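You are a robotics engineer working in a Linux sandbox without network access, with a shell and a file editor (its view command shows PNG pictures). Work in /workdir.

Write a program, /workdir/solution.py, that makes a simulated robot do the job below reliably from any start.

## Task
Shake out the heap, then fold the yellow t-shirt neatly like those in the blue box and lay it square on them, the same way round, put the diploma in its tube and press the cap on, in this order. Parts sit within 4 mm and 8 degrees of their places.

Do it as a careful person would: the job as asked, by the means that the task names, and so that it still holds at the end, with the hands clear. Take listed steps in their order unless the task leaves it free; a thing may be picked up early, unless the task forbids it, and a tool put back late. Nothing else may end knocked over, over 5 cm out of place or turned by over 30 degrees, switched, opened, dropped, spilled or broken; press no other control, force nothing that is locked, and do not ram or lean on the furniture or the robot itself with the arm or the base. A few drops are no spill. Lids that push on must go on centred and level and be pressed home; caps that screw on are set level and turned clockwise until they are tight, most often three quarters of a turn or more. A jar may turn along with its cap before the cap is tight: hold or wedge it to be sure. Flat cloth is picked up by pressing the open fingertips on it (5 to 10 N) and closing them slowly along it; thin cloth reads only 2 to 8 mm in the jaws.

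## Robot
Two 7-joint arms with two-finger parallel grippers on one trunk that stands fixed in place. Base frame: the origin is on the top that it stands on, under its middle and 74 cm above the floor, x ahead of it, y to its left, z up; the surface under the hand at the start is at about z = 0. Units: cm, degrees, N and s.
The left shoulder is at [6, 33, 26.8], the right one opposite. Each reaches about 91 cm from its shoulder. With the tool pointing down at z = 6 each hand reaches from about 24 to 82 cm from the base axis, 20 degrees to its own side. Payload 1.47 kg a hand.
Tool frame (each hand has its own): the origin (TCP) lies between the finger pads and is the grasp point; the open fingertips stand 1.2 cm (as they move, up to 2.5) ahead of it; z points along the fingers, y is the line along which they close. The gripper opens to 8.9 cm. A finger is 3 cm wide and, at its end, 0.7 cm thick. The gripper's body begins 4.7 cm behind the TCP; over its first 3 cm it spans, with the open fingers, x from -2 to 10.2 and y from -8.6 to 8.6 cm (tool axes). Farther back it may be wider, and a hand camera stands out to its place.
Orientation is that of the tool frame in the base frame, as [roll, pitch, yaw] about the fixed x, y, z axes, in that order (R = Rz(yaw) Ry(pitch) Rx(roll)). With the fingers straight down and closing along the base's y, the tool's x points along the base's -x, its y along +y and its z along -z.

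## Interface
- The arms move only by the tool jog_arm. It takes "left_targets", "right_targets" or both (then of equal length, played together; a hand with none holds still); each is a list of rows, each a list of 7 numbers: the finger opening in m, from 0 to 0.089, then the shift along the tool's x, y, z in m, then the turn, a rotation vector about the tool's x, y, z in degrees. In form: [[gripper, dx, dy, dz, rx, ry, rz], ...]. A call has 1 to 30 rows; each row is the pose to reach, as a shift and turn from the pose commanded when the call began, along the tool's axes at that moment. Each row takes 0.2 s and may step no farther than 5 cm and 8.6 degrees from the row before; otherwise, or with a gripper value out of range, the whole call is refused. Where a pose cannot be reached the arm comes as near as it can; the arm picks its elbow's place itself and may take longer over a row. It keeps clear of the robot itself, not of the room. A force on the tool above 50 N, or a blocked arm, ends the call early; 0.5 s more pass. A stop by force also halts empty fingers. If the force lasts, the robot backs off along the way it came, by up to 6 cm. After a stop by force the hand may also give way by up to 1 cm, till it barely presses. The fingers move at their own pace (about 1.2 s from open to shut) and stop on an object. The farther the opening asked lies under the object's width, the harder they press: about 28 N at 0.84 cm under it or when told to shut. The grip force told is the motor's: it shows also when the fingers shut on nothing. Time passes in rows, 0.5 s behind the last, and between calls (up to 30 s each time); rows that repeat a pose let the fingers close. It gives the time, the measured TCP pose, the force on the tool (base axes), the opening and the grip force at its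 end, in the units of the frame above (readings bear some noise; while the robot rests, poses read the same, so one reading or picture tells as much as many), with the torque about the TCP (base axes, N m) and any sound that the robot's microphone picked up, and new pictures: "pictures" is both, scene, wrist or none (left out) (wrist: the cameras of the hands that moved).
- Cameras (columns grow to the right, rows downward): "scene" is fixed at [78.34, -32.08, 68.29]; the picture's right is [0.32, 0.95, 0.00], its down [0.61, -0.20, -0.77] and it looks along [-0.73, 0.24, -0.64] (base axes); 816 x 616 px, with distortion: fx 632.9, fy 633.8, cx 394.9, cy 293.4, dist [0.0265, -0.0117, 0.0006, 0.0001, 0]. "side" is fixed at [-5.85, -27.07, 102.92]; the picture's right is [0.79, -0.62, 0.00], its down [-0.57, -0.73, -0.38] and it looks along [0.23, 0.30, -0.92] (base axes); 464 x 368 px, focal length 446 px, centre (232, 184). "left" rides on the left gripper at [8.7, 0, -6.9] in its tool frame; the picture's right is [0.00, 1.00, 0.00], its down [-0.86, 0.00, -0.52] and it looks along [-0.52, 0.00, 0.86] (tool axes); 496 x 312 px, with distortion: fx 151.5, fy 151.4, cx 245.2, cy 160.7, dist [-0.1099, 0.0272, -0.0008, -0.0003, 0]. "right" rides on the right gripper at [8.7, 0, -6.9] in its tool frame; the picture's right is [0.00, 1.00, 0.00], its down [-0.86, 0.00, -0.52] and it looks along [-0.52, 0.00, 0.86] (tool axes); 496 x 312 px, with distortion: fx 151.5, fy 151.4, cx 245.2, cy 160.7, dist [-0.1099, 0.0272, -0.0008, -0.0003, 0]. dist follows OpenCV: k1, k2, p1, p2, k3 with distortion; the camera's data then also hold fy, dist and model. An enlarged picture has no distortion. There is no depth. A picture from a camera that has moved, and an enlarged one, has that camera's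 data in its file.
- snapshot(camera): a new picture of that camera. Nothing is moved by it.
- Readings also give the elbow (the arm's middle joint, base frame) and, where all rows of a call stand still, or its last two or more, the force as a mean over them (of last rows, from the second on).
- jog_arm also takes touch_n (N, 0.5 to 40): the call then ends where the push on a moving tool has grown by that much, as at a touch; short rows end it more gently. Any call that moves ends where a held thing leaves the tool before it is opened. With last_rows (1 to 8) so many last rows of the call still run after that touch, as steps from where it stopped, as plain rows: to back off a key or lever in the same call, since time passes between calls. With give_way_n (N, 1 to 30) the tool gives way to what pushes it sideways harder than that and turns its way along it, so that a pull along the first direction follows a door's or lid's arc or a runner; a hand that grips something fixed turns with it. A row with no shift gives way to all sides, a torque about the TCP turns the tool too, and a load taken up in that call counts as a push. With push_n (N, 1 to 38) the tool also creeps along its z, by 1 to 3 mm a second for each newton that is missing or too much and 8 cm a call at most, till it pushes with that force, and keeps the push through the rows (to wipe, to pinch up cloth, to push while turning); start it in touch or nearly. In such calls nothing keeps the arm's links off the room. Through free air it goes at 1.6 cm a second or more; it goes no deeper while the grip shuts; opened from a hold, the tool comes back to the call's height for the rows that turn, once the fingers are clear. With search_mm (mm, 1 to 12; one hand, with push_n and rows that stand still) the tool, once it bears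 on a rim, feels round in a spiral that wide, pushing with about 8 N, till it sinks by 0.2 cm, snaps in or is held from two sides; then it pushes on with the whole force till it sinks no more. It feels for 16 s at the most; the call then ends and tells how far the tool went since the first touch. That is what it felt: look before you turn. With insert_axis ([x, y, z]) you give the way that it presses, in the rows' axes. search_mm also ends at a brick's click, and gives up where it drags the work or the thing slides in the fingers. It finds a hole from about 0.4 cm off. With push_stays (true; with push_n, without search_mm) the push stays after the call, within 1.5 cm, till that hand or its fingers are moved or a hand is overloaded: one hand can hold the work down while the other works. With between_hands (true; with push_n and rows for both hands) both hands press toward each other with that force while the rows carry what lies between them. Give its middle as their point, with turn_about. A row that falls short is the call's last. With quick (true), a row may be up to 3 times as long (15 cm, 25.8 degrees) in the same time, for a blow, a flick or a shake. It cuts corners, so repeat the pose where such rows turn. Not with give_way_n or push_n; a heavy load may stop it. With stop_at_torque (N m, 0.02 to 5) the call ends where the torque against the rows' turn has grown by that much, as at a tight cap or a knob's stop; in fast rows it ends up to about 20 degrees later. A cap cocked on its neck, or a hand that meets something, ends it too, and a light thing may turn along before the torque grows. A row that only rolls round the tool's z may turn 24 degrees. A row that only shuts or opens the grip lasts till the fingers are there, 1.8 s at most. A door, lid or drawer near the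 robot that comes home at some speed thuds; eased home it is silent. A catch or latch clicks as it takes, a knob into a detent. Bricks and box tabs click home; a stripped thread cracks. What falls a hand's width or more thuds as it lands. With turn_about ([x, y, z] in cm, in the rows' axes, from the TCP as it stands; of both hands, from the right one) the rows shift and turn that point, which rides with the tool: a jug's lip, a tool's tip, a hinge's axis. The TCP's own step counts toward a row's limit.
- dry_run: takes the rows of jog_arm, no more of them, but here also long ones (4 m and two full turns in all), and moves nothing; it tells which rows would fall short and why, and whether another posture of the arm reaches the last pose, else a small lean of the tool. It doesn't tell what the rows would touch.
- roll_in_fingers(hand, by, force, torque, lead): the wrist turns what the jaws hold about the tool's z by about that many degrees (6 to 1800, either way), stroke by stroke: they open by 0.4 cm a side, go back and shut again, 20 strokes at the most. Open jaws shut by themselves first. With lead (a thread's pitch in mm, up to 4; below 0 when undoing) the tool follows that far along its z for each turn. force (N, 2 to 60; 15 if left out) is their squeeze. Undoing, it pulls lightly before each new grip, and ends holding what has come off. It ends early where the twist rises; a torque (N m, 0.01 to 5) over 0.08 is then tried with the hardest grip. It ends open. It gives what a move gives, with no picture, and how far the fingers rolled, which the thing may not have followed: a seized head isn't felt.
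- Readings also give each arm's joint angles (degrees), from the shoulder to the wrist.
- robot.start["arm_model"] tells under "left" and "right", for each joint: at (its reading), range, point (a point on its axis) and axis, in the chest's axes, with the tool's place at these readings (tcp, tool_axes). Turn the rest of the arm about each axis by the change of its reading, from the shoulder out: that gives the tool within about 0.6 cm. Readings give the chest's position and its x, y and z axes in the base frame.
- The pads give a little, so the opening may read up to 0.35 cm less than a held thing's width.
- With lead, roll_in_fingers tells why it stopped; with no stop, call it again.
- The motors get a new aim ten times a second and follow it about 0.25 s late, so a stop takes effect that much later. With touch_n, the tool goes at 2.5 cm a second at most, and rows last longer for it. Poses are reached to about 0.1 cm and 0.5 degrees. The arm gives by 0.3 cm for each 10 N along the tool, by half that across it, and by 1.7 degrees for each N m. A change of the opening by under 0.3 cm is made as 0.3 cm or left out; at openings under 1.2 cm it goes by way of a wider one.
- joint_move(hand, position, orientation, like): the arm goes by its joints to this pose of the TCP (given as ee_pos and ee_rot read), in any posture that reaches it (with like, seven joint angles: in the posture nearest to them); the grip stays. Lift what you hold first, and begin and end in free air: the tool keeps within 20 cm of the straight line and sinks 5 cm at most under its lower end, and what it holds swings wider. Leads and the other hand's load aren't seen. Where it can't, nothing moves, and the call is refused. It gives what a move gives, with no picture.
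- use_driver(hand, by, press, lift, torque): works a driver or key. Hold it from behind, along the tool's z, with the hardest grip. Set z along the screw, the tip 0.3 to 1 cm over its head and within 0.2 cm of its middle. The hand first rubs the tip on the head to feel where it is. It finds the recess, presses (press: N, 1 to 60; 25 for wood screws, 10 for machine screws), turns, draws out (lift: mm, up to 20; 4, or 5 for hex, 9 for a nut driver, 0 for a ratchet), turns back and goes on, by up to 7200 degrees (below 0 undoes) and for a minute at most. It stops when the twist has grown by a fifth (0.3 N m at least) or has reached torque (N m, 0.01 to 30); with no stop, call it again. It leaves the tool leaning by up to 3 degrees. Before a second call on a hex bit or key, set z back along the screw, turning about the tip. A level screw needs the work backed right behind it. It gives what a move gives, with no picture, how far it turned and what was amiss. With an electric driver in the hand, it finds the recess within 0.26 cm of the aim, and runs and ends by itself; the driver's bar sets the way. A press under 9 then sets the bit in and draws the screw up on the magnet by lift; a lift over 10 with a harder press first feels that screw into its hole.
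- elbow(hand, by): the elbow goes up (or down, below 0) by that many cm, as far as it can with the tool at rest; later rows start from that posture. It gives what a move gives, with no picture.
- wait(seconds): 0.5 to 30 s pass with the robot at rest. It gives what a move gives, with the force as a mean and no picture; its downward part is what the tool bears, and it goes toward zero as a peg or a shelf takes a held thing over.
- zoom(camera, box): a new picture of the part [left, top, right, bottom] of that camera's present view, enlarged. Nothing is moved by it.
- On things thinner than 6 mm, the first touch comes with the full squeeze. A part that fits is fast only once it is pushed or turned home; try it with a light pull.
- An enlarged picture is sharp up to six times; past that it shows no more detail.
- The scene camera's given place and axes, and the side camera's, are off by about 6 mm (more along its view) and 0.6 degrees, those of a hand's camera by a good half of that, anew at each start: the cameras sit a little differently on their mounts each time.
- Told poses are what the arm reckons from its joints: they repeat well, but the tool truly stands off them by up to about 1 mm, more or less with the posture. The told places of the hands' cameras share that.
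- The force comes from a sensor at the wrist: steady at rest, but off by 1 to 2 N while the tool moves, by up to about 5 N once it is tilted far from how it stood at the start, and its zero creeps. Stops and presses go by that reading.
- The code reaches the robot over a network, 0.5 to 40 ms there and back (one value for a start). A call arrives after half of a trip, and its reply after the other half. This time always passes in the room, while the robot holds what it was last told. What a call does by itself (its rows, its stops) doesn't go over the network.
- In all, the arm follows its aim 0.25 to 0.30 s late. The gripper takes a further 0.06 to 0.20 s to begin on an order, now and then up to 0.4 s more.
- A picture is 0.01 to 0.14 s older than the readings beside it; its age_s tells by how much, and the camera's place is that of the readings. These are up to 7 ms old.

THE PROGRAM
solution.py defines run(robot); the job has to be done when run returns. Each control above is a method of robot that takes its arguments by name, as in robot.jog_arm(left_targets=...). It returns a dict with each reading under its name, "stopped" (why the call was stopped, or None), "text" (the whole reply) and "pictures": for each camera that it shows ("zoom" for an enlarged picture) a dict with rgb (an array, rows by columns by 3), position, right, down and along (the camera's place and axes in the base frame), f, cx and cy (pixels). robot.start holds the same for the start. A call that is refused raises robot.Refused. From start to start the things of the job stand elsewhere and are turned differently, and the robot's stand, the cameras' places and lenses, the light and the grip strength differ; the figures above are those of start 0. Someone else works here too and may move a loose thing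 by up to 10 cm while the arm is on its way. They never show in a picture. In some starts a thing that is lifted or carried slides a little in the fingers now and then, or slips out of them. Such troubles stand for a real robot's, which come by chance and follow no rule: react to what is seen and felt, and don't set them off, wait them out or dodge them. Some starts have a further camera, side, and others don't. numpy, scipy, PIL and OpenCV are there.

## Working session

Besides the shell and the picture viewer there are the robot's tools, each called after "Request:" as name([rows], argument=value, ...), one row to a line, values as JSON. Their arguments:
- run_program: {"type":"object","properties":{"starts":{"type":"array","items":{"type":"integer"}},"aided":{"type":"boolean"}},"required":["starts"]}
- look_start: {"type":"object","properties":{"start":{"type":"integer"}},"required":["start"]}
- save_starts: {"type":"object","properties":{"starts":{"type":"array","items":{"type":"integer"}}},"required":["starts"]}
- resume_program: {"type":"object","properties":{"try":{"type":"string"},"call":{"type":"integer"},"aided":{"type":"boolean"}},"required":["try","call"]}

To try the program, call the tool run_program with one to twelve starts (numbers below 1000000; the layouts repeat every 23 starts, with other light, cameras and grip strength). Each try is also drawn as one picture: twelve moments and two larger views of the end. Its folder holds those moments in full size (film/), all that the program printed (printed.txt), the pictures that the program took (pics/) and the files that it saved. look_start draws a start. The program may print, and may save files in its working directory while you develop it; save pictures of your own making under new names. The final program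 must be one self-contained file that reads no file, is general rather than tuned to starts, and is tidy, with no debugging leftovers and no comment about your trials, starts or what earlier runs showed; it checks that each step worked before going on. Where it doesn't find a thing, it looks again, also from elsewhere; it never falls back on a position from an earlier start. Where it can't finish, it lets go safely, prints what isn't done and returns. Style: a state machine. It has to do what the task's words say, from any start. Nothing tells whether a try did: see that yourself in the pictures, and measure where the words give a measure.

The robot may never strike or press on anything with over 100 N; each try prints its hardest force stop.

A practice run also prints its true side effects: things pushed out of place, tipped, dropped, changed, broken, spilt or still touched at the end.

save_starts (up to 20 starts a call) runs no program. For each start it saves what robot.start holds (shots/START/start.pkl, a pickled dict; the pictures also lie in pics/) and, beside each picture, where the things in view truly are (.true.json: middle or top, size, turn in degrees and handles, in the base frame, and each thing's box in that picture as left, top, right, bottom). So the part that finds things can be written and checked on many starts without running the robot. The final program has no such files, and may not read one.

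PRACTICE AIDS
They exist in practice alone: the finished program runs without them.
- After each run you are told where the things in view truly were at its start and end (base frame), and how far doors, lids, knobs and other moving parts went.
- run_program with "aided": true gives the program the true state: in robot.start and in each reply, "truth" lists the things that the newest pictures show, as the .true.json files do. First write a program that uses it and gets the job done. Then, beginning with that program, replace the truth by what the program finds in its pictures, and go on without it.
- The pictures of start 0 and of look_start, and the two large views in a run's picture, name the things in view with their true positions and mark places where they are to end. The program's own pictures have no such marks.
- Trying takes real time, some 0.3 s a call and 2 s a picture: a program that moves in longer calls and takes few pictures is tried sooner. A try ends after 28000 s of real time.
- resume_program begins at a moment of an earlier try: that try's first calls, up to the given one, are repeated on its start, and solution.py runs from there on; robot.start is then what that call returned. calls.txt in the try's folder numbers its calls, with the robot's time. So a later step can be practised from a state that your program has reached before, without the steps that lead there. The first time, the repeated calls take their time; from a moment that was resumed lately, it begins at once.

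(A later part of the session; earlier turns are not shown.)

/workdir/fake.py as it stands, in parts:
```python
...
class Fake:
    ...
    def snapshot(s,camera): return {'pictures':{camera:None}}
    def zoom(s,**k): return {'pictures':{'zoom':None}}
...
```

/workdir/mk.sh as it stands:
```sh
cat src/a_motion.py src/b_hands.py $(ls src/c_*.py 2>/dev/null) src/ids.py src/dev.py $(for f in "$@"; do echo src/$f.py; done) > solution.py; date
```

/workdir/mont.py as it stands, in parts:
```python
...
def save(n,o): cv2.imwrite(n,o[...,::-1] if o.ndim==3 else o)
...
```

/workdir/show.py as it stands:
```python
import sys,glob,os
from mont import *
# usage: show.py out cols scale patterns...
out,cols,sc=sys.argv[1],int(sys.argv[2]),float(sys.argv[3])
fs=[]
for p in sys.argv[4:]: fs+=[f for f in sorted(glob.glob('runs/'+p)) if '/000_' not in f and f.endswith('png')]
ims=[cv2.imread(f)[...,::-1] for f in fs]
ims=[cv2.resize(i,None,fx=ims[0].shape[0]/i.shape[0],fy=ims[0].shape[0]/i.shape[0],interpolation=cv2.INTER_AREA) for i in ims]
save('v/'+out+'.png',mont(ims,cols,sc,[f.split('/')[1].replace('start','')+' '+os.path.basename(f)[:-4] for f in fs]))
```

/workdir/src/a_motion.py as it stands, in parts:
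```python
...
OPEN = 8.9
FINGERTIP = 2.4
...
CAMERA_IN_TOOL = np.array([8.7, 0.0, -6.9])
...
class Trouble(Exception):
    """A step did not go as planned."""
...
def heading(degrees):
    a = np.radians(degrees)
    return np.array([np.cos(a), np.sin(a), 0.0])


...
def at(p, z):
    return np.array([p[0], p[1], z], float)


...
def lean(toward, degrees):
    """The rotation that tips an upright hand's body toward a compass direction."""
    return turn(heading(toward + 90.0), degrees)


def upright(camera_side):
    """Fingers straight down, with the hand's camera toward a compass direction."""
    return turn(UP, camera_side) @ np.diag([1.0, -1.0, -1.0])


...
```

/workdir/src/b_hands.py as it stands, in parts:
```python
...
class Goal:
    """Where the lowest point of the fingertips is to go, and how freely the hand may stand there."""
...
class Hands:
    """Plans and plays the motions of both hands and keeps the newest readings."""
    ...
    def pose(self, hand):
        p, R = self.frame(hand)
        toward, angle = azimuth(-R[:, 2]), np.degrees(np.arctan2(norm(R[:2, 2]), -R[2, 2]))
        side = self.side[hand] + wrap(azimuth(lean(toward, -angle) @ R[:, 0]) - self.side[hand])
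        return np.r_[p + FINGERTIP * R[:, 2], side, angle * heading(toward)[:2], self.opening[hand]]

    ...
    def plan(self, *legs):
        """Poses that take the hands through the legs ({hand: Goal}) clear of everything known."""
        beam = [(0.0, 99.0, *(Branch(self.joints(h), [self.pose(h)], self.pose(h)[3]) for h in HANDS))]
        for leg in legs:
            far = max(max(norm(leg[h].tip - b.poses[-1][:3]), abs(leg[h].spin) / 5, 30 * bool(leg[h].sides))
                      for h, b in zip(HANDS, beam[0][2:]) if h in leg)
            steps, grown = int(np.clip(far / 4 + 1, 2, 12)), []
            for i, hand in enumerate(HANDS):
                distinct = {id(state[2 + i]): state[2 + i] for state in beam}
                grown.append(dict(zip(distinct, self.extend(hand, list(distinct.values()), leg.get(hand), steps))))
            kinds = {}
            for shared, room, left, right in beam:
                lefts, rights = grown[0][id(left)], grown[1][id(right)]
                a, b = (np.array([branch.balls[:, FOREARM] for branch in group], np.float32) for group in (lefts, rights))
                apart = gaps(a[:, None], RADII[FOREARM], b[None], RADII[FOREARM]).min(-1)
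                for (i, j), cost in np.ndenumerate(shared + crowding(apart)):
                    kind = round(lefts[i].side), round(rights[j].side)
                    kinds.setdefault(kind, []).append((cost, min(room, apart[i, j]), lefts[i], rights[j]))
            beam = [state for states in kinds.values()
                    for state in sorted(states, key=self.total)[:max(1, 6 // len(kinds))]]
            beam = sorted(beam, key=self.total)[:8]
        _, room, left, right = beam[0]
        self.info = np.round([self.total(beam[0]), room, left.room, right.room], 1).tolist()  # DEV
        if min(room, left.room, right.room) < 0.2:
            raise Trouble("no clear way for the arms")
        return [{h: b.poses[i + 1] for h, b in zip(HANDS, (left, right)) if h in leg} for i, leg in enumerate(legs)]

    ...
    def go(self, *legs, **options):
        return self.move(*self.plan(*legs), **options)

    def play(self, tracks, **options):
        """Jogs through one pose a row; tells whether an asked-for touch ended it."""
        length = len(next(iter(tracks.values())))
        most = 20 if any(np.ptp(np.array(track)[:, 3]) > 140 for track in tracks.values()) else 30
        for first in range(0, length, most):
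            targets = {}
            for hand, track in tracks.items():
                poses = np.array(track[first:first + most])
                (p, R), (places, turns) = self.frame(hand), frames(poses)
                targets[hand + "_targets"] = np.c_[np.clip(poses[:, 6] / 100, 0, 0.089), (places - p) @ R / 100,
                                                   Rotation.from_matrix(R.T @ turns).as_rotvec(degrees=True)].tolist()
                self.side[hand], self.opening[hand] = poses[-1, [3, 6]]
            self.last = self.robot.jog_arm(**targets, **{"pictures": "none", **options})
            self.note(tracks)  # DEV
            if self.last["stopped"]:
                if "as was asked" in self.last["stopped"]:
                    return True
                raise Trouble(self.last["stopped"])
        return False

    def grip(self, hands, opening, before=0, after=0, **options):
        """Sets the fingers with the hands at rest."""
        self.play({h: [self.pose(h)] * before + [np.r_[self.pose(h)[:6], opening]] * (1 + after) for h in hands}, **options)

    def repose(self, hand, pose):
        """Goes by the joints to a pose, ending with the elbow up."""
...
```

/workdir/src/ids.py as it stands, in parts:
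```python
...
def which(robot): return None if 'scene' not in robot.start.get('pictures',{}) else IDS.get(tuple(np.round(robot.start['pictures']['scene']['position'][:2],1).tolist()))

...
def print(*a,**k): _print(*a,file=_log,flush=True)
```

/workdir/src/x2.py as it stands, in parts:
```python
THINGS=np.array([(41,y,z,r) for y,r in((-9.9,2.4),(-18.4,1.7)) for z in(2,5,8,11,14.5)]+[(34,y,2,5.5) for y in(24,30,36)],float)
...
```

View /workdir/v/a.png

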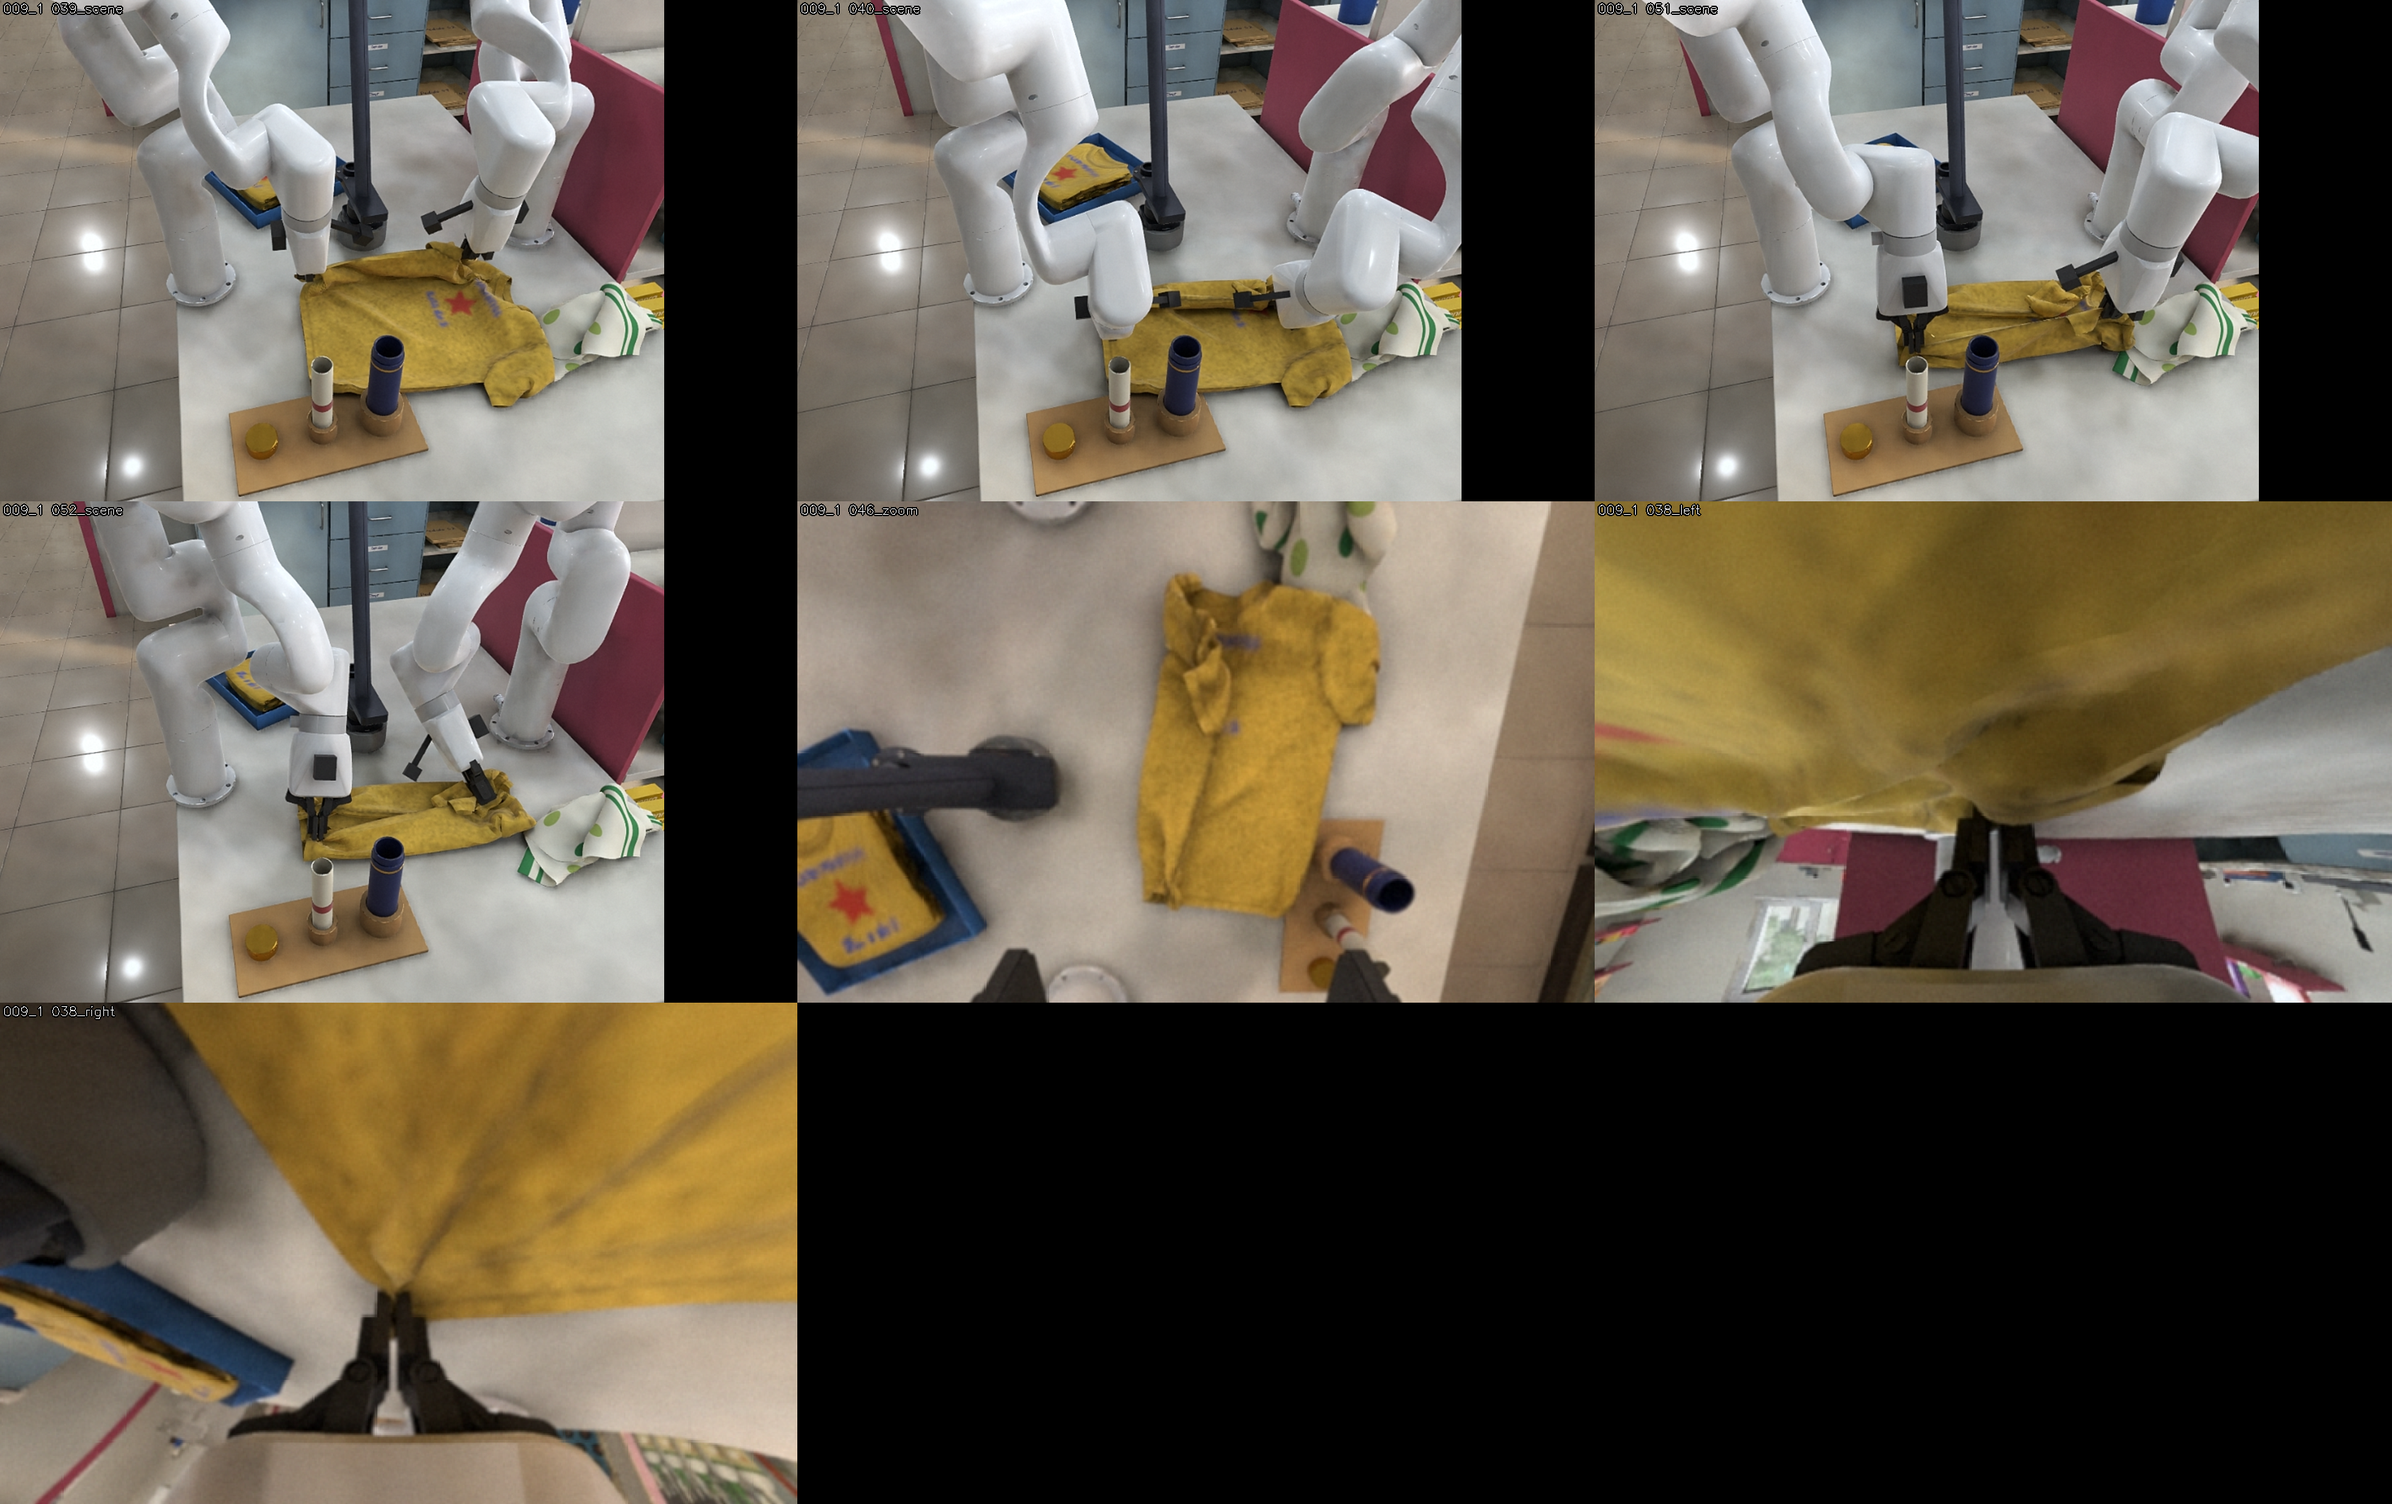

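View /workdir/v/b.png

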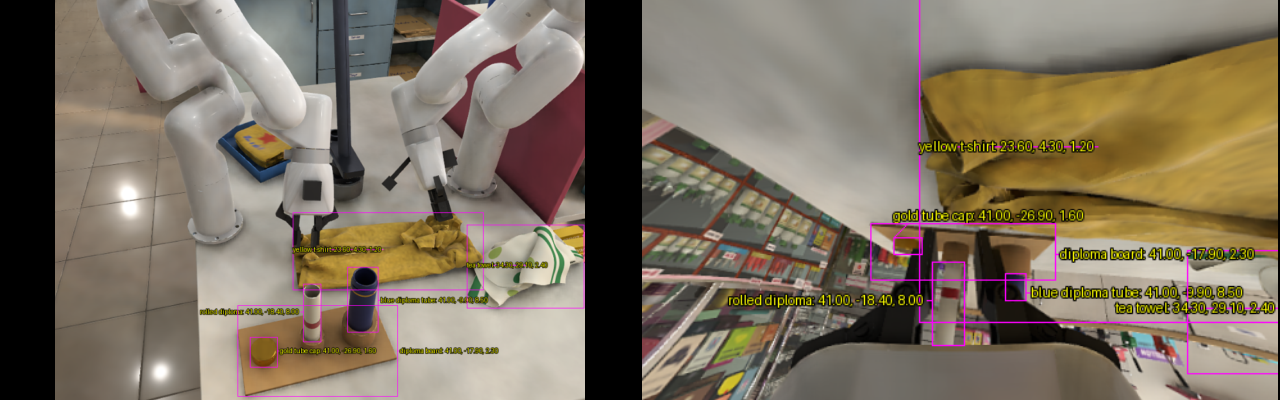

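```bash
cd /workdir && python - <<'E'
s=open('show.py').read()
s=s.replace("save('v/'","sc=min(sc,1800/(cols*max(i.shape[1] for i in ims)))\nsave('v/'")
open('show.py','w').write(s)
s=open('src/b_hands.py').read()
s=s.replace("""        if min(room, left.room, right.room) < 0.2:
            raise Trouble("no clear way for the arms")""","""        if min(room, left.room, right.room) < 0.2:
            print("   refused", self.info, [{h: np.round(g.tip, 1).tolist() for h, g in leg.items()} for leg in legs])  # DEV
            raise Trouble("no clear way for the arms")""")
open('src/b_hands.py','w').write(s)
E
cat > src/e7.py <<'E'
def view(g,c,z,side,t=15,via=()):
    R=lean(side+180,t)@upright(side);tip=at(c,z)-R@CAMERA_IN_TOOL+FINGERTIP*R[:,2]
    g.go(*via,{'right':Goal(tip,OPEN,sides=(side,),tilt=-t*heading(side),give=0)})
def R(p,z,o=None,side=None): return {'right':Goal(at(p,z),o,sides=() if side is None else (side,),give=0)}
def things(r):
    for t in r.get('truth',[]):
        if 't-shirt'!=t['name'][7:] and 'towel' not in t['name'] and 'board' not in t['name']: print('   T',{k:v for k,v in t.items() if k!='box'})
def close(g,p,z,sides):
    for s in sides:
        g.go(R(p,z+5,OPEN,s));g.robot.zoom(camera='right',box=[165,110,325,211])
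def run(robot):
    g=Hands(robot);g.things=THINGS;k=which(robot)
    g.repose('left',np.array([44,22,28,-30,0,0,3]));g.repose('right',np.array([30,-20,32,30,0,0,8.9]))
    view(g,(21,0),50,90);robot.snapshot(camera='right');robot.zoom(camera='right',box=[108,30,388,206])
    gate=[{'right':Goal(np.array([4,-14,33.]),sides=(100,),play=30)}]
    view(g,(-23,-15),42,150,22,gate);things(robot.snapshot(camera='right'));robot.zoom(camera='right',box=[128,60,368,211])
    view(g,(34,-17),44,20,22,gate);things(robot.snapshot(camera='right'));robot.zoom(camera='right',box=[128,30,368,181])
    T,D,C=(41,-9.9),(41,-18.4),(41,-26.9)
    close(g,T,16.3,(120,-60));close(g,D,15.4,(-60,120))
    g.things=THINGS[10:]
    g.go(R(D,20,4.5,-90),R(D,15.4-1.6-.6*(k%2)))
    g.grip(['right'],[2.3,2.1,1.9][k%3],after=2,pictures='both')
    g.go(R(D,20),pace=1.5);g.go(R(D,34),R(T,34),R(T,30.5),pictures='both');things(g.last);robot.zoom(camera='right',box=[165,50,325,151])
    g.go(R(T,26),pace=1,touch_n=3);g.go(R(T,16.7),pace=2);g.grip(['right'],4.5);g.go(R(T,22),pictures='both');things(g.last)
    g.things=THINGS[:5]
    g.go(R(C,22,OPEN));close(g,C,5,(-150,30));things(robot.snapshot(camera='right'))
    g.go(R(C,6,6,0),R(C,1.0));g.grip(['right'],[3.4,0][k//6%2],after=2,pictures='both')
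    g.things=THINGS[10:]
    off=np.array([.1,.1])*(k%4)
    g.go(R(C,21),R(T+off,21),R(T+off,17.6),pictures='both');things(g.last)
    g.go(R(T+off,14),pace=.3,touch_n=3)
    g.play({'right':[g.pose('right')]*10},push_n=26,search_mm=5,pictures='both') if k%2 else g.play({'right':[g.pose('right')]*10},push_n=26,pictures='both')
    print(g.last['text']);things(g.last)
    g.grip(['right'],6.5);g.go(R(T,21));g.grip(['right'],1.5);things(robot.snapshot(camera='right'))
    g.go(R(T,18));g.go(R(T,15),pace=.3,touch_n=3)
    g.play({'right':[g.pose('right')]*8},push_n=30);print(g.last['text'])
    g.go(R(T,22,OPEN),pictures='both');things(g.last)
E
sed -i 's/if "as was asked" in self.last\["stopped"\]:/if "as was asked" in self.last["stopped"] or "search_mm" in options:/' src/b_hands.py
sh mk.sh x2 e7; time python fake.py 1 | cut -c1-170
```

```text
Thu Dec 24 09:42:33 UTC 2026
--- 1
[4.0|0] run l:[44.0,22.0,28.0] [-30,0,0] F[16,-16,0,121,0,75,-14] w8.90   
[8.0|0] run r:[30.0,-20.0,32.0] [30,0,0] F[28,-40,0,132,0,88,-2] w8.90   
[10.5|0] view r:[21.0,-6.0,39.2] [90,0,-15] F[52,-42,1,125,10,85,-38] w8.90 [0.3, 22.2, 99.0, 3.3]  
[13.8|0] view r:[-19.0,-17.3,30.7] [150,19,-11] F[85,-75,29,147,46,89,-47] w8.90 [0.5, 23.6, 99.0, 3.0]  
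[18.7|0] view r:[29.7,-18.6,32.7] [20,-21,-8] F[23,-62,8,148,4,72,7] w8.90 [1.0, 28.9, 99.0, 3.0]  
[22.2|0] close r:[41.0,-9.9,21.3] [120,0,0] F[46,-10,-12,126,-2,64,-85] w8.90 [0.8, 14.5, 99.0, 3.3]  
[26.7|0] close r:[41.0,-9.9,21.3] [-44,0,0] F[34,-10,0,126,0,64,77] w8.90 [1.9, 12.9, 99.0, 3.3]  
[27.6|0] close r:[41.0,-9.9,21.3] [-60,0,0] F[32,-10,1,126,0,64,93] w8.90   
[28.5|0] close r:[41.0,-18.4,20.4] [-60,0,0] F[28,-17,-5,135,-2,63,84] w8.90 [0.0, 19.2, 99.0, 3.3]  
[33.0|0] close r:[41.0,-18.4,20.4] [104,0,0] F[51,-19,-26,134,-9,63,-73] w8.90 [1.9, 21.5, 99.0, 3.3]  
[33.9|0] close r:[41.0,-18.4,20.4] [120,0,0] F[53,-20,-28,134,-10,63,-89] w8.90   
[38.4|0] run r:[41.0,-18.4,20.1] [-42,0,0] F[30,-17,-7,135,-2,62,66] w4.50 [2.6, 21.4, 99.0, 3.3]  
[40.5|0] run r:[41.0,-18.4,13.2] [-90,0,0] F[24,-12,-1,142,0,50,113] w4.50   !!right=0.6
[41.6|0] run r:[41.0,-18.4,13.2] [-90,0,0] F[24,-12,-1,142,0,50,113] w2.10   !!right=-0.2
[43.1|0] run r:[41.0,-18.4,20.0] [-90,0,0] F[24,-17,-1,135,0,62,113] w2.10 [0.0, 26.2, 99.0, 3.3]  !!right=1.0
[45.0|0] run r:[41.0,-9.9,30.5] [-90,0,0] F[28,-12,5,113,1,79,122] w2.10 [0.0, 18.9, 99.0, 3.3]  
[46.5|0] run r:[41.0,-9.9,26.0] [-90,0,0] F[28,-11,5,120,1,72,122] w2.10 [0.0, 17.8, 99.0, 3.3]  
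[48.0|0] run r:[41.0,-9.9,16.7] [-90,0,0] F[28,-7,6,131,1,56,123] w2.10 [0.0, 17.6, 99.0, 3.3]  
[48.7|0] run r:[41.0,-9.9,16.7] [-90,0,0] F[28,-7,6,131,1,56,123] w4.50   
[49.6|0] run r:[41.0,-9.9,22.0] [-90,0,0] F[28,-10,5,125,1,65,122] w4.50 [0.0, 17.6, 99.0, 3.3]  
[50.9|0] run r:[41.0,-26.9,22.0] [-90,0,0] F[19,-23,-8,137,-3,66,103] w8.90 [0.0, 21.0, 99.0, 3.3]  
[53.0|0] close r:[41.0,-26.9,10.0] [-150,0,0] F[10,-13,0,149,0,44,160] w8.90 [0.2, 34.7, 99.0, 3.3]  !!right=1.3
[57.5|0] close r:[41.0,-26.9,10.0] [14,0,0] F[29,-13,-19,149,-6,44,1] w8.90 [1.9, 36.2, 99.0, 3.3]  !!right=-0.5
[58.4|0] close r:[41.0,-26.9,10.0] [30,0,0] F[31,-14,-21,149,-7,44,-15] w8.90   !!right=0.6
[60.1|0] run r:[41.0,-26.9,1.0] [0,0,0] F[29,2,-19,153,2,25,8] w6.00 [0.1, 36.3, 99.0, 3.3]  !!right=-1.0
[61.2|0] run r:[41.0,-26.9,1.0] [0,0,0] F[29,2,-19,153,2,25,8] w3.40   !!right=-0.1
[63.7|1] run r:[41.1,-9.8,17.6] [0,0,0] F[39,-8,-5,130,-1,58,34] w3.40 [0.0, 18.0, 99.0, 3.3]  !!right=0.0
[66.8|1] run r:[41.1,-9.8,14.0] [0,0,0] F[39,-5,-5,133,-1,51,34] w3.40 [0.0, 18.7, 99.0, 3.3]  !!right=0.1
[69.3|1] run r:[41.1,-9.8,14.0] [0,0,0] F[39,-5,-5,133,-1,51,34] w3.40   !!right=0.1

[70.0|1] run r:[41.1,-9.8,14.0] [0,0,0] F[39,-5,-5,133,-1,51,34] w6.50   !!right=1.1
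[70.9|1] run r:[41.0,-9.9,21.0] [0,0,0] F[39,-10,-5,126,-1,63,34] w6.50 [0.0, 17.3, 99.0, 3.3]  
[71.6|1] run r:[41.0,-9.9,21.0] [0,0,0] F[39,-10,-5,126,-1,63,34] w1.50   
[72.3|1] run r:[41.0,-9.9,18.0] [0,0,0] F[39,-8,-5,130,-1,58,34] w1.50 [0.0, 18.2, 99.0, 3.3]  
[74.8|1] run r:[41.0,-9.9,15.0] [0,0,0] F[39,-6,-5,133,-1,53,34] w1.50 [0.0, 18.6, 99.0, 3.3]  !!right=0.6
[76.9|1] run r:[41.0,-9.9,15.0] [0,0,0] F[39,-6,-5,133,-1,53,34] w1.50   !!right=0.6

[77.8|1] run r:[41.0,-9.9,22.0] [0,0,0] F[39,-10,-5,125,-1,65,34] w8.90 [0.0, 16.2, 99.0, 3.3]  
real	0m1.284s
user	0m1.149s
sys	0m0.155s
```

Request:
run_program(starts=[0,1,2,3,6,8,10,11,13,14,17,21], aided=true)

```text
start 0: the program ran to its end; ended at 83 s after 51 calls; force stops 0; side effects: none; picture: runs/010_start0/film.png
truly, at the start (base frame, cm): yellow t-shirt middle [17.8, -11.0, 3.2], its own corners (two of the hem, then the upper outer ends) [[9.9, -11.5, 0.2], [17.1, -10.6, 0.1], [22.7, -20.8, 0.1], [12.3, -3.3, 0.1]], the middle of its top edge [26.2, -13.2, 0.5], 20% lying open; rolled diploma middle [41.0, -18.4, 8.0], turned 0.0 degrees; gold tube cap middle [41.0, -26.9, 1.6], turned 0.0 degrees; blue diploma tube middle [41.0, -9.9, 8.5], turned 0.0 degrees; diploma board middle [41.0, -17.9, 2.3], turned 0.0 degrees
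truly, at the end (base frame, cm): yellow t-shirt middle [17.8, -11.0, 3.2], its own corners (two of the hem, then the upper outer ends) [[9.9, -11.5, 0.2], [17.1, -10.6, 0.1], [22.7, -20.8, 0.1], [12.3, -3.3, 0.1]], the middle of its top edge [26.2, -13.2, 0.5], 20% lying open; rolled diploma middle [41.1, -9.9, 8.4], turned 0.0 degrees; gold tube cap middle [41.1, -9.9, 16.1], turned 0.0 degrees; blue diploma tube middle [41.1, -9.9, 8.5], turned 0.0 degrees; diploma board middle [41.0, -17.9, 2.3], turned 0.0 degrees; tea towel middle [34.2, 29.2, 2.6], its own corners [[36.4, 26.7, 0.2], [31.9, 42.9, 0.0], [39.6, 35.1, 1.2], [39.0, 15.2, 0.1]], 17% lying open

start 1: the program ran to its end; ended at 99 s after 51 calls; force stops 0; side effects: none; picture: runs/010_start1/film.png
truly, at the start (base frame, cm): yellow t-shirt middle [17.2, -12.8, 3.2], its own corners (two of the hem, then the upper outer ends) [[25.1, -12.4, 0.2], [17.9, -13.3, 0.1], [12.2, -3.0, 0.1], [22.7, -20.5, 0.1]], the middle of its top edge [8.8, -10.6, 0.5], 20% lying open; rolled diploma middle [41.0, -18.4, 8.0], turned 0.0 degrees; gold tube cap middle [41.0, -26.9, 1.6], turned 0.0 degrees; blue diploma tube middle [41.0, -9.9, 8.5], turned 0.0 degrees; diploma board middle [41.0, -17.9, 2.3], turned 0.0 degrees
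truly, at the end (base frame, cm): yellow t-shirt middle [17.2, -12.8, 3.2], its own corners (two of the hem, then the upper outer ends) [[25.1, -12.4, 0.2], [17.9, -13.3, 0.1], [12.2, -3.0, 0.1], [22.7, -20.5, 0.1]], the middle of its top edge [8.8, -10.6, 0.5], 20% lying open; rolled diploma middle [41.0, -9.9, 8.4], turned 1.0 degrees; gold tube cap middle [41.0, -9.9, 16.1], turned -1.0 degrees; blue diploma tube middle [41.0, -9.9, 8.5], turned 2.0 degrees; diploma board middle [41.0, -17.9, 2.3], turned 0.0 degrees; tea towel middle [34.2, 29.2, 2.6], its own corners [[36.4, 26.7, 0.2], [31.9, 42.9, 0.0], [39.6, 35.1, 1.2], [39.0, 15.2, 0.1]], 17% lying open

start 2: the program ran to its end; ended at 88 s after 51 calls; force stops 0; side effects: none; picture: runs/010_start2/film.png
truly, at the start (base frame, cm): yellow t-shirt middle [17.2, -12.8, 3.2], its own corners (two of the hem, then the upper outer ends) [[25.1, -12.4, 0.2], [17.9, -13.3, 0.1], [12.2, -3.0, 0.1], [22.7, -20.5, 0.1]], the middle of its top edge [8.8, -10.6, 0.5], 20% lying open; rolled diploma middle [41.0, -18.4, 8.0], turned 0.0 degrees; gold tube cap middle [41.0, -26.9, 1.6], turned 0.0 degrees; blue diploma tube middle [41.0, -9.9, 8.5], turned 0.0 degrees; diploma board middle [41.0, -17.9, 2.3], turned 0.0 degrees
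truly, at the end (base frame, cm): yellow t-shirt middle [17.2, -12.8, 3.2], its own corners (two of the hem, then the upper outer ends) [[25.1, -12.4, 0.2], [17.9, -13.3, 0.1], [12.2, -3.0, 0.1], [22.7, -20.5, 0.1]], the middle of its top edge [8.8, -10.6, 0.5], 20% lying open; rolled diploma middle [40.9, -10.1, 8.4], turned 2.0 degrees; gold tube cap middle [41.1, -9.8, 16.1], turned 0.0 degrees; blue diploma tube middle [41.1, -9.8, 8.5], turned 1.0 degrees; diploma board middle [41.0, -17.9, 2.3], turned 0.0 degrees; tea towel middle [34.2, 29.2, 2.6], its own corners [[36.4, 26.7, 0.2], [31.9, 42.9, 0.0], [39.6, 35.1, 1.2], [39.0, 15.2, 0.1]], 17% lying open

start 3: the program ran to its end; ended at 97 s after 51 calls; force stops 0; side effects: none; picture: runs/010_start3/film.png
truly, at the start (base frame, cm): yellow t-shirt middle [17.2, -12.8, 3.2], its own corners (two of the hem, then the upper outer ends) [[25.1, -12.4, 0.2], [17.9, -13.3, 0.1], [12.2, -3.0, 0.1], [22.7, -20.5, 0.1]], the middle of its top edge [8.8, -10.6, 0.5], 20% lying open; rolled diploma middle [41.0, -18.4, 8.0], turned 0.0 degrees; gold tube cap middle [41.0, -26.9, 1.6], turned 0.0 degrees; blue diploma tube middle [41.0, -9.9, 8.5], turned 0.0 degrees; diploma board middle [41.0, -17.9, 2.3], turned 0.0 degrees
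truly, at the end (base frame, cm): yellow t-shirt middle [17.2, -12.8, 3.2], its own corners (two of the hem, then the upper outer ends) [[25.1, -12.4, 0.2], [17.9, -13.3, 0.1], [12.2, -3.0, 0.1], [22.7, -20.5, 0.1]], the middle of its top edge [8.8, -10.6, 0.5], 20% lying open; rolled diploma middle [41.0, -9.8, 8.4], turned -1.0 degrees; gold tube cap middle [40.9, -9.2, 16.4], turned 1.0 degrees; blue diploma tube middle [40.9, -9.9, 8.5], turned 1.0 degrees; diploma board middle [41.0, -17.9, 2.3], turned 0.0 degrees; tea towel middle [34.2, 29.2, 2.6], its own corners [[36.4, 26.7, 0.2], [31.9, 42.9, 0.0], [39.6, 35.1, 1.2], [39.0, 15.2, 0.1]], 17% lying open

start 6: the program ran to its end; ended at 86 s after 51 calls; force stops 0; side effects: none; picture: runs/010_start6/film.png
truly, at the start (base frame, cm): yellow t-shirt middle [17.2, -12.8, 3.2], its own corners (two of the hem, then the upper outer ends) [[25.1, -12.4, 0.2], [17.9, -13.3, 0.1], [12.2, -3.0, 0.1], [22.7, -20.5, 0.1]], the middle of its top edge [8.8, -10.6, 0.5], 20% lying open; rolled diploma middle [41.0, -18.4, 8.0], turned 0.0 degrees; gold tube cap middle [41.0, -26.9, 1.6], turned 0.0 degrees; blue diploma tube middle [41.0, -9.9, 8.5], turned 0.0 degrees; diploma board middle [41.0, -17.9, 2.3], turned 0.0 degrees
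truly, at the end (base frame, cm): yellow t-shirt middle [17.2, -12.8, 3.2], its own corners (two of the hem, then the upper outer ends) [[25.1, -12.4, 0.2], [17.9, -13.3, 0.1], [12.2, -3.0, 0.1], [22.7, -20.5, 0.1]], the middle of its top edge [8.8, -10.6, 0.5], 20% lying open; rolled diploma middle [41.2, -9.9, 8.4], turned 0.0 degrees; gold tube cap middle [41.1, -9.8, 16.1], turned 0.0 degrees; blue diploma tube middle [41.1, -9.8, 8.5], turned 1.0 degrees; diploma board middle [41.0, -17.9, 2.3], turned 0.0 degrees; tea towel middle [34.2, 29.2, 2.6], its own corners [[36.4, 26.7, 0.2], [31.9, 42.9, 0.0], [39.6, 35.1, 1.2], [39.0, 15.2, 0.1]], 17% lying open

start 8: the program ran to its end; ended at 85 s after 51 calls; force stops 0; side effects: none; picture: runs/010_start8/film.png
truly, at the start (base frame, cm): yellow t-shirt middle [17.2, -12.8, 3.2], its own corners (two of the hem, then the upper outer ends) [[25.1, -12.4, 0.2], [17.9, -13.3, 0.1], [12.2, -3.0, 0.1], [22.7, -20.5, 0.1]], the middle of its top edge [8.8, -10.6, 0.5], 20% lying open; rolled diploma middle [41.0, -18.4, 8.0], turned 0.0 degrees; gold tube cap middle [41.0, -26.9, 1.6], turned 0.0 degrees; blue diploma tube middle [41.0, -9.9, 8.5], turned 0.0 degrees; diploma board middle [41.0, -17.9, 2.3], turned 0.0 degrees; tea towel middle [34.2, 29.2, 2.6], its own corners [[36.4, 26.7, 0.2], [31.9, 42.9, 0.0], [39.6, 35.1, 1.2], [39.0, 15.2, 0.1]], 17% lying open
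truly, at the end (base frame, cm): yellow t-shirt middle [17.2, -12.8, 3.2], its own corners (two of the hem, then the upper outer ends) [[25.1, -12.4, 0.2], [17.9, -13.3, 0.1], [12.2, -3.0, 0.1], [22.7, -20.5, 0.1]], the middle of its top edge [8.8, -10.6, 0.5], 20% lying open; rolled diploma middle [41.0, -9.8, 8.4], turned 0.0 degrees; gold tube cap middle [41.1, -9.9, 16.1], turned 0.0 degrees; blue diploma tube middle [41.1, -9.9, 8.5], turned 0.0 degrees; diploma board middle [41.0, -17.9, 2.3], turned 0.0 degrees; tea towel middle [34.2, 29.2, 2.6], its own corners [[36.4, 26.7, 0.2], [31.9, 42.9, 0.0], [39.6, 35.1, 1.2], [39.0, 15.2, 0.1]], 17% lying open

start 10: the program ran to its end; ended at 84 s after 51 calls; force stops 0; side effects: none; picture: runs/010_start10/film.png
truly, at the start (base frame, cm): yellow t-shirt middle [17.8, -11.0, 3.2], its own corners (two of the hem, then the upper outer ends) [[9.9, -11.5, 0.2], [17.1, -10.6, 0.1], [22.7, -20.8, 0.1], [12.3, -3.3, 0.1]], the middle of its top edge [26.2, -13.2, 0.5], 20% lying open; rolled diploma middle [41.0, -18.4, 8.0], turned 0.0 degrees; gold tube cap middle [41.0, -26.9, 1.6], turned 0.0 degrees; blue diploma tube middle [41.0, -9.9, 8.5], turned 0.0 degrees; diploma board middle [41.0, -17.9, 2.3], turned 0.0 degrees
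truly, at the end (base frame, cm): yellow t-shirt middle [17.8, -11.0, 3.2], its own corners (two of the hem, then the upper outer ends) [[9.9, -11.5, 0.2], [17.1, -10.6, 0.1], [22.7, -20.8, 0.1], [12.3, -3.3, 0.1]], the middle of its top edge [26.2, -13.2, 0.5], 20% lying open; rolled diploma middle [41.0, -9.8, 8.4], turned 0.0 degrees; gold tube cap middle [41.1, -9.8, 16.1], turned 0.0 degrees; blue diploma tube middle [41.1, -9.8, 8.5], turned 0.0 degrees; diploma board middle [41.0, -17.9, 2.3], turned 0.0 degrees; tea towel middle [34.2, 29.2, 2.6], its own corners [[36.4, 26.7, 0.2], [31.9, 42.9, 0.0], [39.6, 35.1, 1.2], [39.0, 15.2, 0.1]], 17% lying open

start 11: the program ran to its end; ended at 96 s after 51 calls; force stops 0; side effects: none; picture: runs/010_start11/film.png
truly, at the start (base frame, cm): yellow t-shirt middle [17.8, -11.0, 3.2], its own corners (two of the hem, then the upper outer ends) [[9.9, -11.5, 0.2], [17.1, -10.6, 0.1], [22.7, -20.8, 0.1], [12.3, -3.3, 0.1]], the middle of its top edge [26.2, -13.2, 0.5], 20% lying open; rolled diploma middle [41.0, -18.4, 8.0], turned 0.0 degrees; gold tube cap middle [41.0, -26.9, 1.6], turned 0.0 degrees; blue diploma tube middle [41.0, -9.9, 8.5], turned 0.0 degrees; diploma board middle [41.0, -17.9, 2.3], turned 0.0 degrees
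truly, at the end (base frame, cm): yellow t-shirt middle [17.8, -11.0, 3.2], its own corners (two of the hem, then the upper outer ends) [[9.9, -11.5, 0.2], [17.1, -10.6, 0.1], [22.7, -20.8, 0.1], [12.3, -3.3, 0.1]], the middle of its top edge [26.2, -13.2, 0.5], 20% lying open; rolled diploma middle [40.8, -9.9, 8.4], turned 0.0 degrees; gold tube cap middle [40.9, -9.2, 16.4], turned 1.0 degrees; blue diploma tube middle [40.9, -9.9, 8.5], turned 1.0 degrees; diploma board middle [41.0, -17.9, 2.3], turned 0.0 degrees; tea towel middle [34.2, 29.2, 2.6], its own corners [[36.4, 26.7, 0.2], [31.9, 42.9, 0.0], [39.6, 35.1, 1.2], [39.0, 15.2, 0.1]], 17% lying open

start 13: the program ran to its end; ended at 97 s after 51 calls; force stops 0; side effects: none; picture: runs/010_start13/film.png
truly, at the start (base frame, cm): yellow t-shirt middle [17.2, -12.8, 3.2], its own corners (two of the hem, then the upper outer ends) [[25.1, -12.4, 0.2], [17.9, -13.3, 0.1], [12.2, -3.0, 0.1], [22.7, -20.5, 0.1]], the middle of its top edge [8.8, -10.6, 0.5], 20% lying open; rolled diploma middle [41.0, -18.4, 8.0], turned 0.0 degrees; gold tube cap middle [41.0, -26.9, 1.6], turned 0.0 degrees; blue diploma tube middle [41.0, -9.9, 8.5], turned 0.0 degrees; diploma board middle [41.0, -17.9, 2.3], turned 0.0 degrees
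truly, at the end (base frame, cm): yellow t-shirt middle [17.2, -12.8, 3.2], its own corners (two of the hem, then the upper outer ends) [[25.1, -12.4, 0.2], [17.9, -13.3, 0.1], [12.2, -3.0, 0.1], [22.7, -20.5, 0.1]], the middle of its top edge [8.8, -10.6, 0.5], 20% lying open; rolled diploma middle [41.1, -9.8, 8.4], turned 18.0 degrees; gold tube cap middle [41.1, -9.9, 16.1], turned 6.0 degrees; blue diploma tube middle [41.1, -9.9, 8.5], turned 1.0 degrees; diploma board middle [41.0, -17.9, 2.3], turned 0.0 degrees; tea towel middle [34.2, 29.2, 2.6], its own corners [[36.4, 26.7, 0.2], [31.9, 42.9, 0.0], [39.6, 35.1, 1.2], [39.0, 15.2, 0.1]], 17% lying open

start 14: the program ran to its end; ended at 88 s after 51 calls; force stops 0; side effects: none; picture: runs/010_start14/film.png
truly, at the start (base frame, cm): yellow t-shirt middle [17.2, -12.8, 3.2], its own corners (two of the hem, then the upper outer ends) [[25.1, -12.4, 0.2], [17.9, -13.3, 0.1], [12.2, -3.0, 0.1], [22.7, -20.5, 0.1]], the middle of its top edge [8.8, -10.6, 0.5], 20% lying open; rolled diploma middle [41.0, -18.4, 8.0], turned 0.0 degrees; gold tube cap middle [41.0, -26.9, 1.6], turned 0.0 degrees; blue diploma tube middle [41.0, -9.9, 8.5], turned 0.0 degrees; diploma board middle [41.0, -17.9, 2.3], turned 0.0 degrees
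truly, at the end (base frame, cm): yellow t-shirt middle [17.2, -12.8, 3.2], its own corners (two of the hem, then the upper outer ends) [[25.1, -12.4, 0.2], [17.9, -13.3, 0.1], [12.2, -3.0, 0.1], [22.7, -20.5, 0.1]], the middle of its top edge [8.8, -10.6, 0.5], 20% lying open; rolled diploma middle [41.1, -9.9, 8.4], turned 1.0 degrees; gold tube cap middle [41.1, -9.9, 16.1], turned 0.0 degrees; blue diploma tube middle [41.1, -9.9, 8.5], turned 1.0 degrees; diploma board middle [41.0, -17.9, 2.3], turned 0.0 degrees; tea towel middle [34.2, 29.2, 2.6], its own corners [[36.4, 26.7, 0.2], [31.9, 42.9, 0.0], [39.6, 35.1, 1.2], [39.0, 15.2, 0.1]], 17% lying open

start 17: the program ran to its end; ended at 87 s after 51 calls; force stops 0; side effects: none; picture: runs/010_start17/film.png
truly, at the start (base frame, cm): yellow t-shirt middle [17.8, -11.0, 3.2], its own corners (two of the hem, then the upper outer ends) [[9.9, -11.5, 0.2], [17.1, -10.6, 0.1], [22.7, -20.8, 0.1], [12.3, -3.3, 0.1]], the middle of its top edge [26.2, -13.2, 0.5], 20% lying open; rolled diploma middle [41.0, -18.4, 8.0], turned 0.0 degrees; gold tube cap middle [41.0, -26.9, 1.6], turned 0.0 degrees; blue diploma tube middle [41.0, -9.9, 8.5], turned 0.0 degrees; diploma board middle [41.0, -17.9, 2.3], turned 0.0 degrees
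truly, at the end (base frame, cm): yellow t-shirt middle [17.8, -11.0, 3.2], its own corners (two of the hem, then the upper outer ends) [[9.9, -11.5, 0.2], [17.1, -10.6, 0.1], [22.7, -20.8, 0.1], [12.3, -3.3, 0.1]], the middle of its top edge [26.2, -13.2, 0.5], 20% lying open; rolled diploma middle [41.1, -10.0, 8.4], turned 0.0 degrees; gold tube cap middle [41.1, -9.9, 16.1], turned 0.0 degrees; blue diploma tube middle [41.1, -9.9, 8.5], turned 0.0 degrees; diploma board middle [41.0, -17.9, 2.3], turned 0.0 degrees; tea towel middle [34.2, 29.2, 2.6], its own corners [[36.4, 26.7, 0.2], [31.9, 42.9, 0.0], [39.6, 35.1, 1.2], [39.0, 15.2, 0.1]], 17% lying open

start 21: the program ran to its end; ended at 83 s after 51 calls; force stops 0; side effects: none; picture: runs/010_start21/film.png
truly, at the start (base frame, cm): yellow t-shirt middle [17.2, -12.8, 3.2], its own corners (two of the hem, then the upper outer ends) [[25.1, -12.4, 0.2], [17.9, -13.3, 0.1], [12.2, -3.0, 0.1], [22.7, -20.5, 0.1]], the middle of its top edge [8.8, -10.6, 0.5], 20% lying open; rolled diploma middle [41.0, -18.4, 8.0], turned 0.0 degrees; gold tube cap middle [41.0, -26.9, 1.6], turned 0.0 degrees; blue diploma tube middle [41.0, -9.9, 8.5], turned 0.0 degrees; diploma board middle [41.0, -17.9, 2.3], turned 0.0 degrees
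truly, at the end (base frame, cm): yellow t-shirt middle [17.2, -12.8, 3.2], its own corners (two of the hem, then the upper outer ends) [[25.1, -12.4, 0.2], [17.9, -13.3, 0.1], [12.2, -3.0, 0.1], [22.7, -20.5, 0.1]], the middle of its top edge [8.8, -10.6, 0.5], 20% lying open; rolled diploma middle [41.0, -9.9, 8.4], turned -1.0 degrees; gold tube cap middle [41.1, -9.9, 16.1], turned -1.0 degrees; blue diploma tube middle [41.1, -9.9, 8.5], turned 0.0 degrees; diploma board middle [41.0, -17.9, 2.3], turned 0.0 degrees; tea towel middle [34.2, 29.2, 2.6], its own corners [[36.4, 26.7, 0.2], [31.9, 42.9, 0.0], [39.6, 35.1, 1.2], [39.0, 15.2, 0.1]], 17% lying open
```

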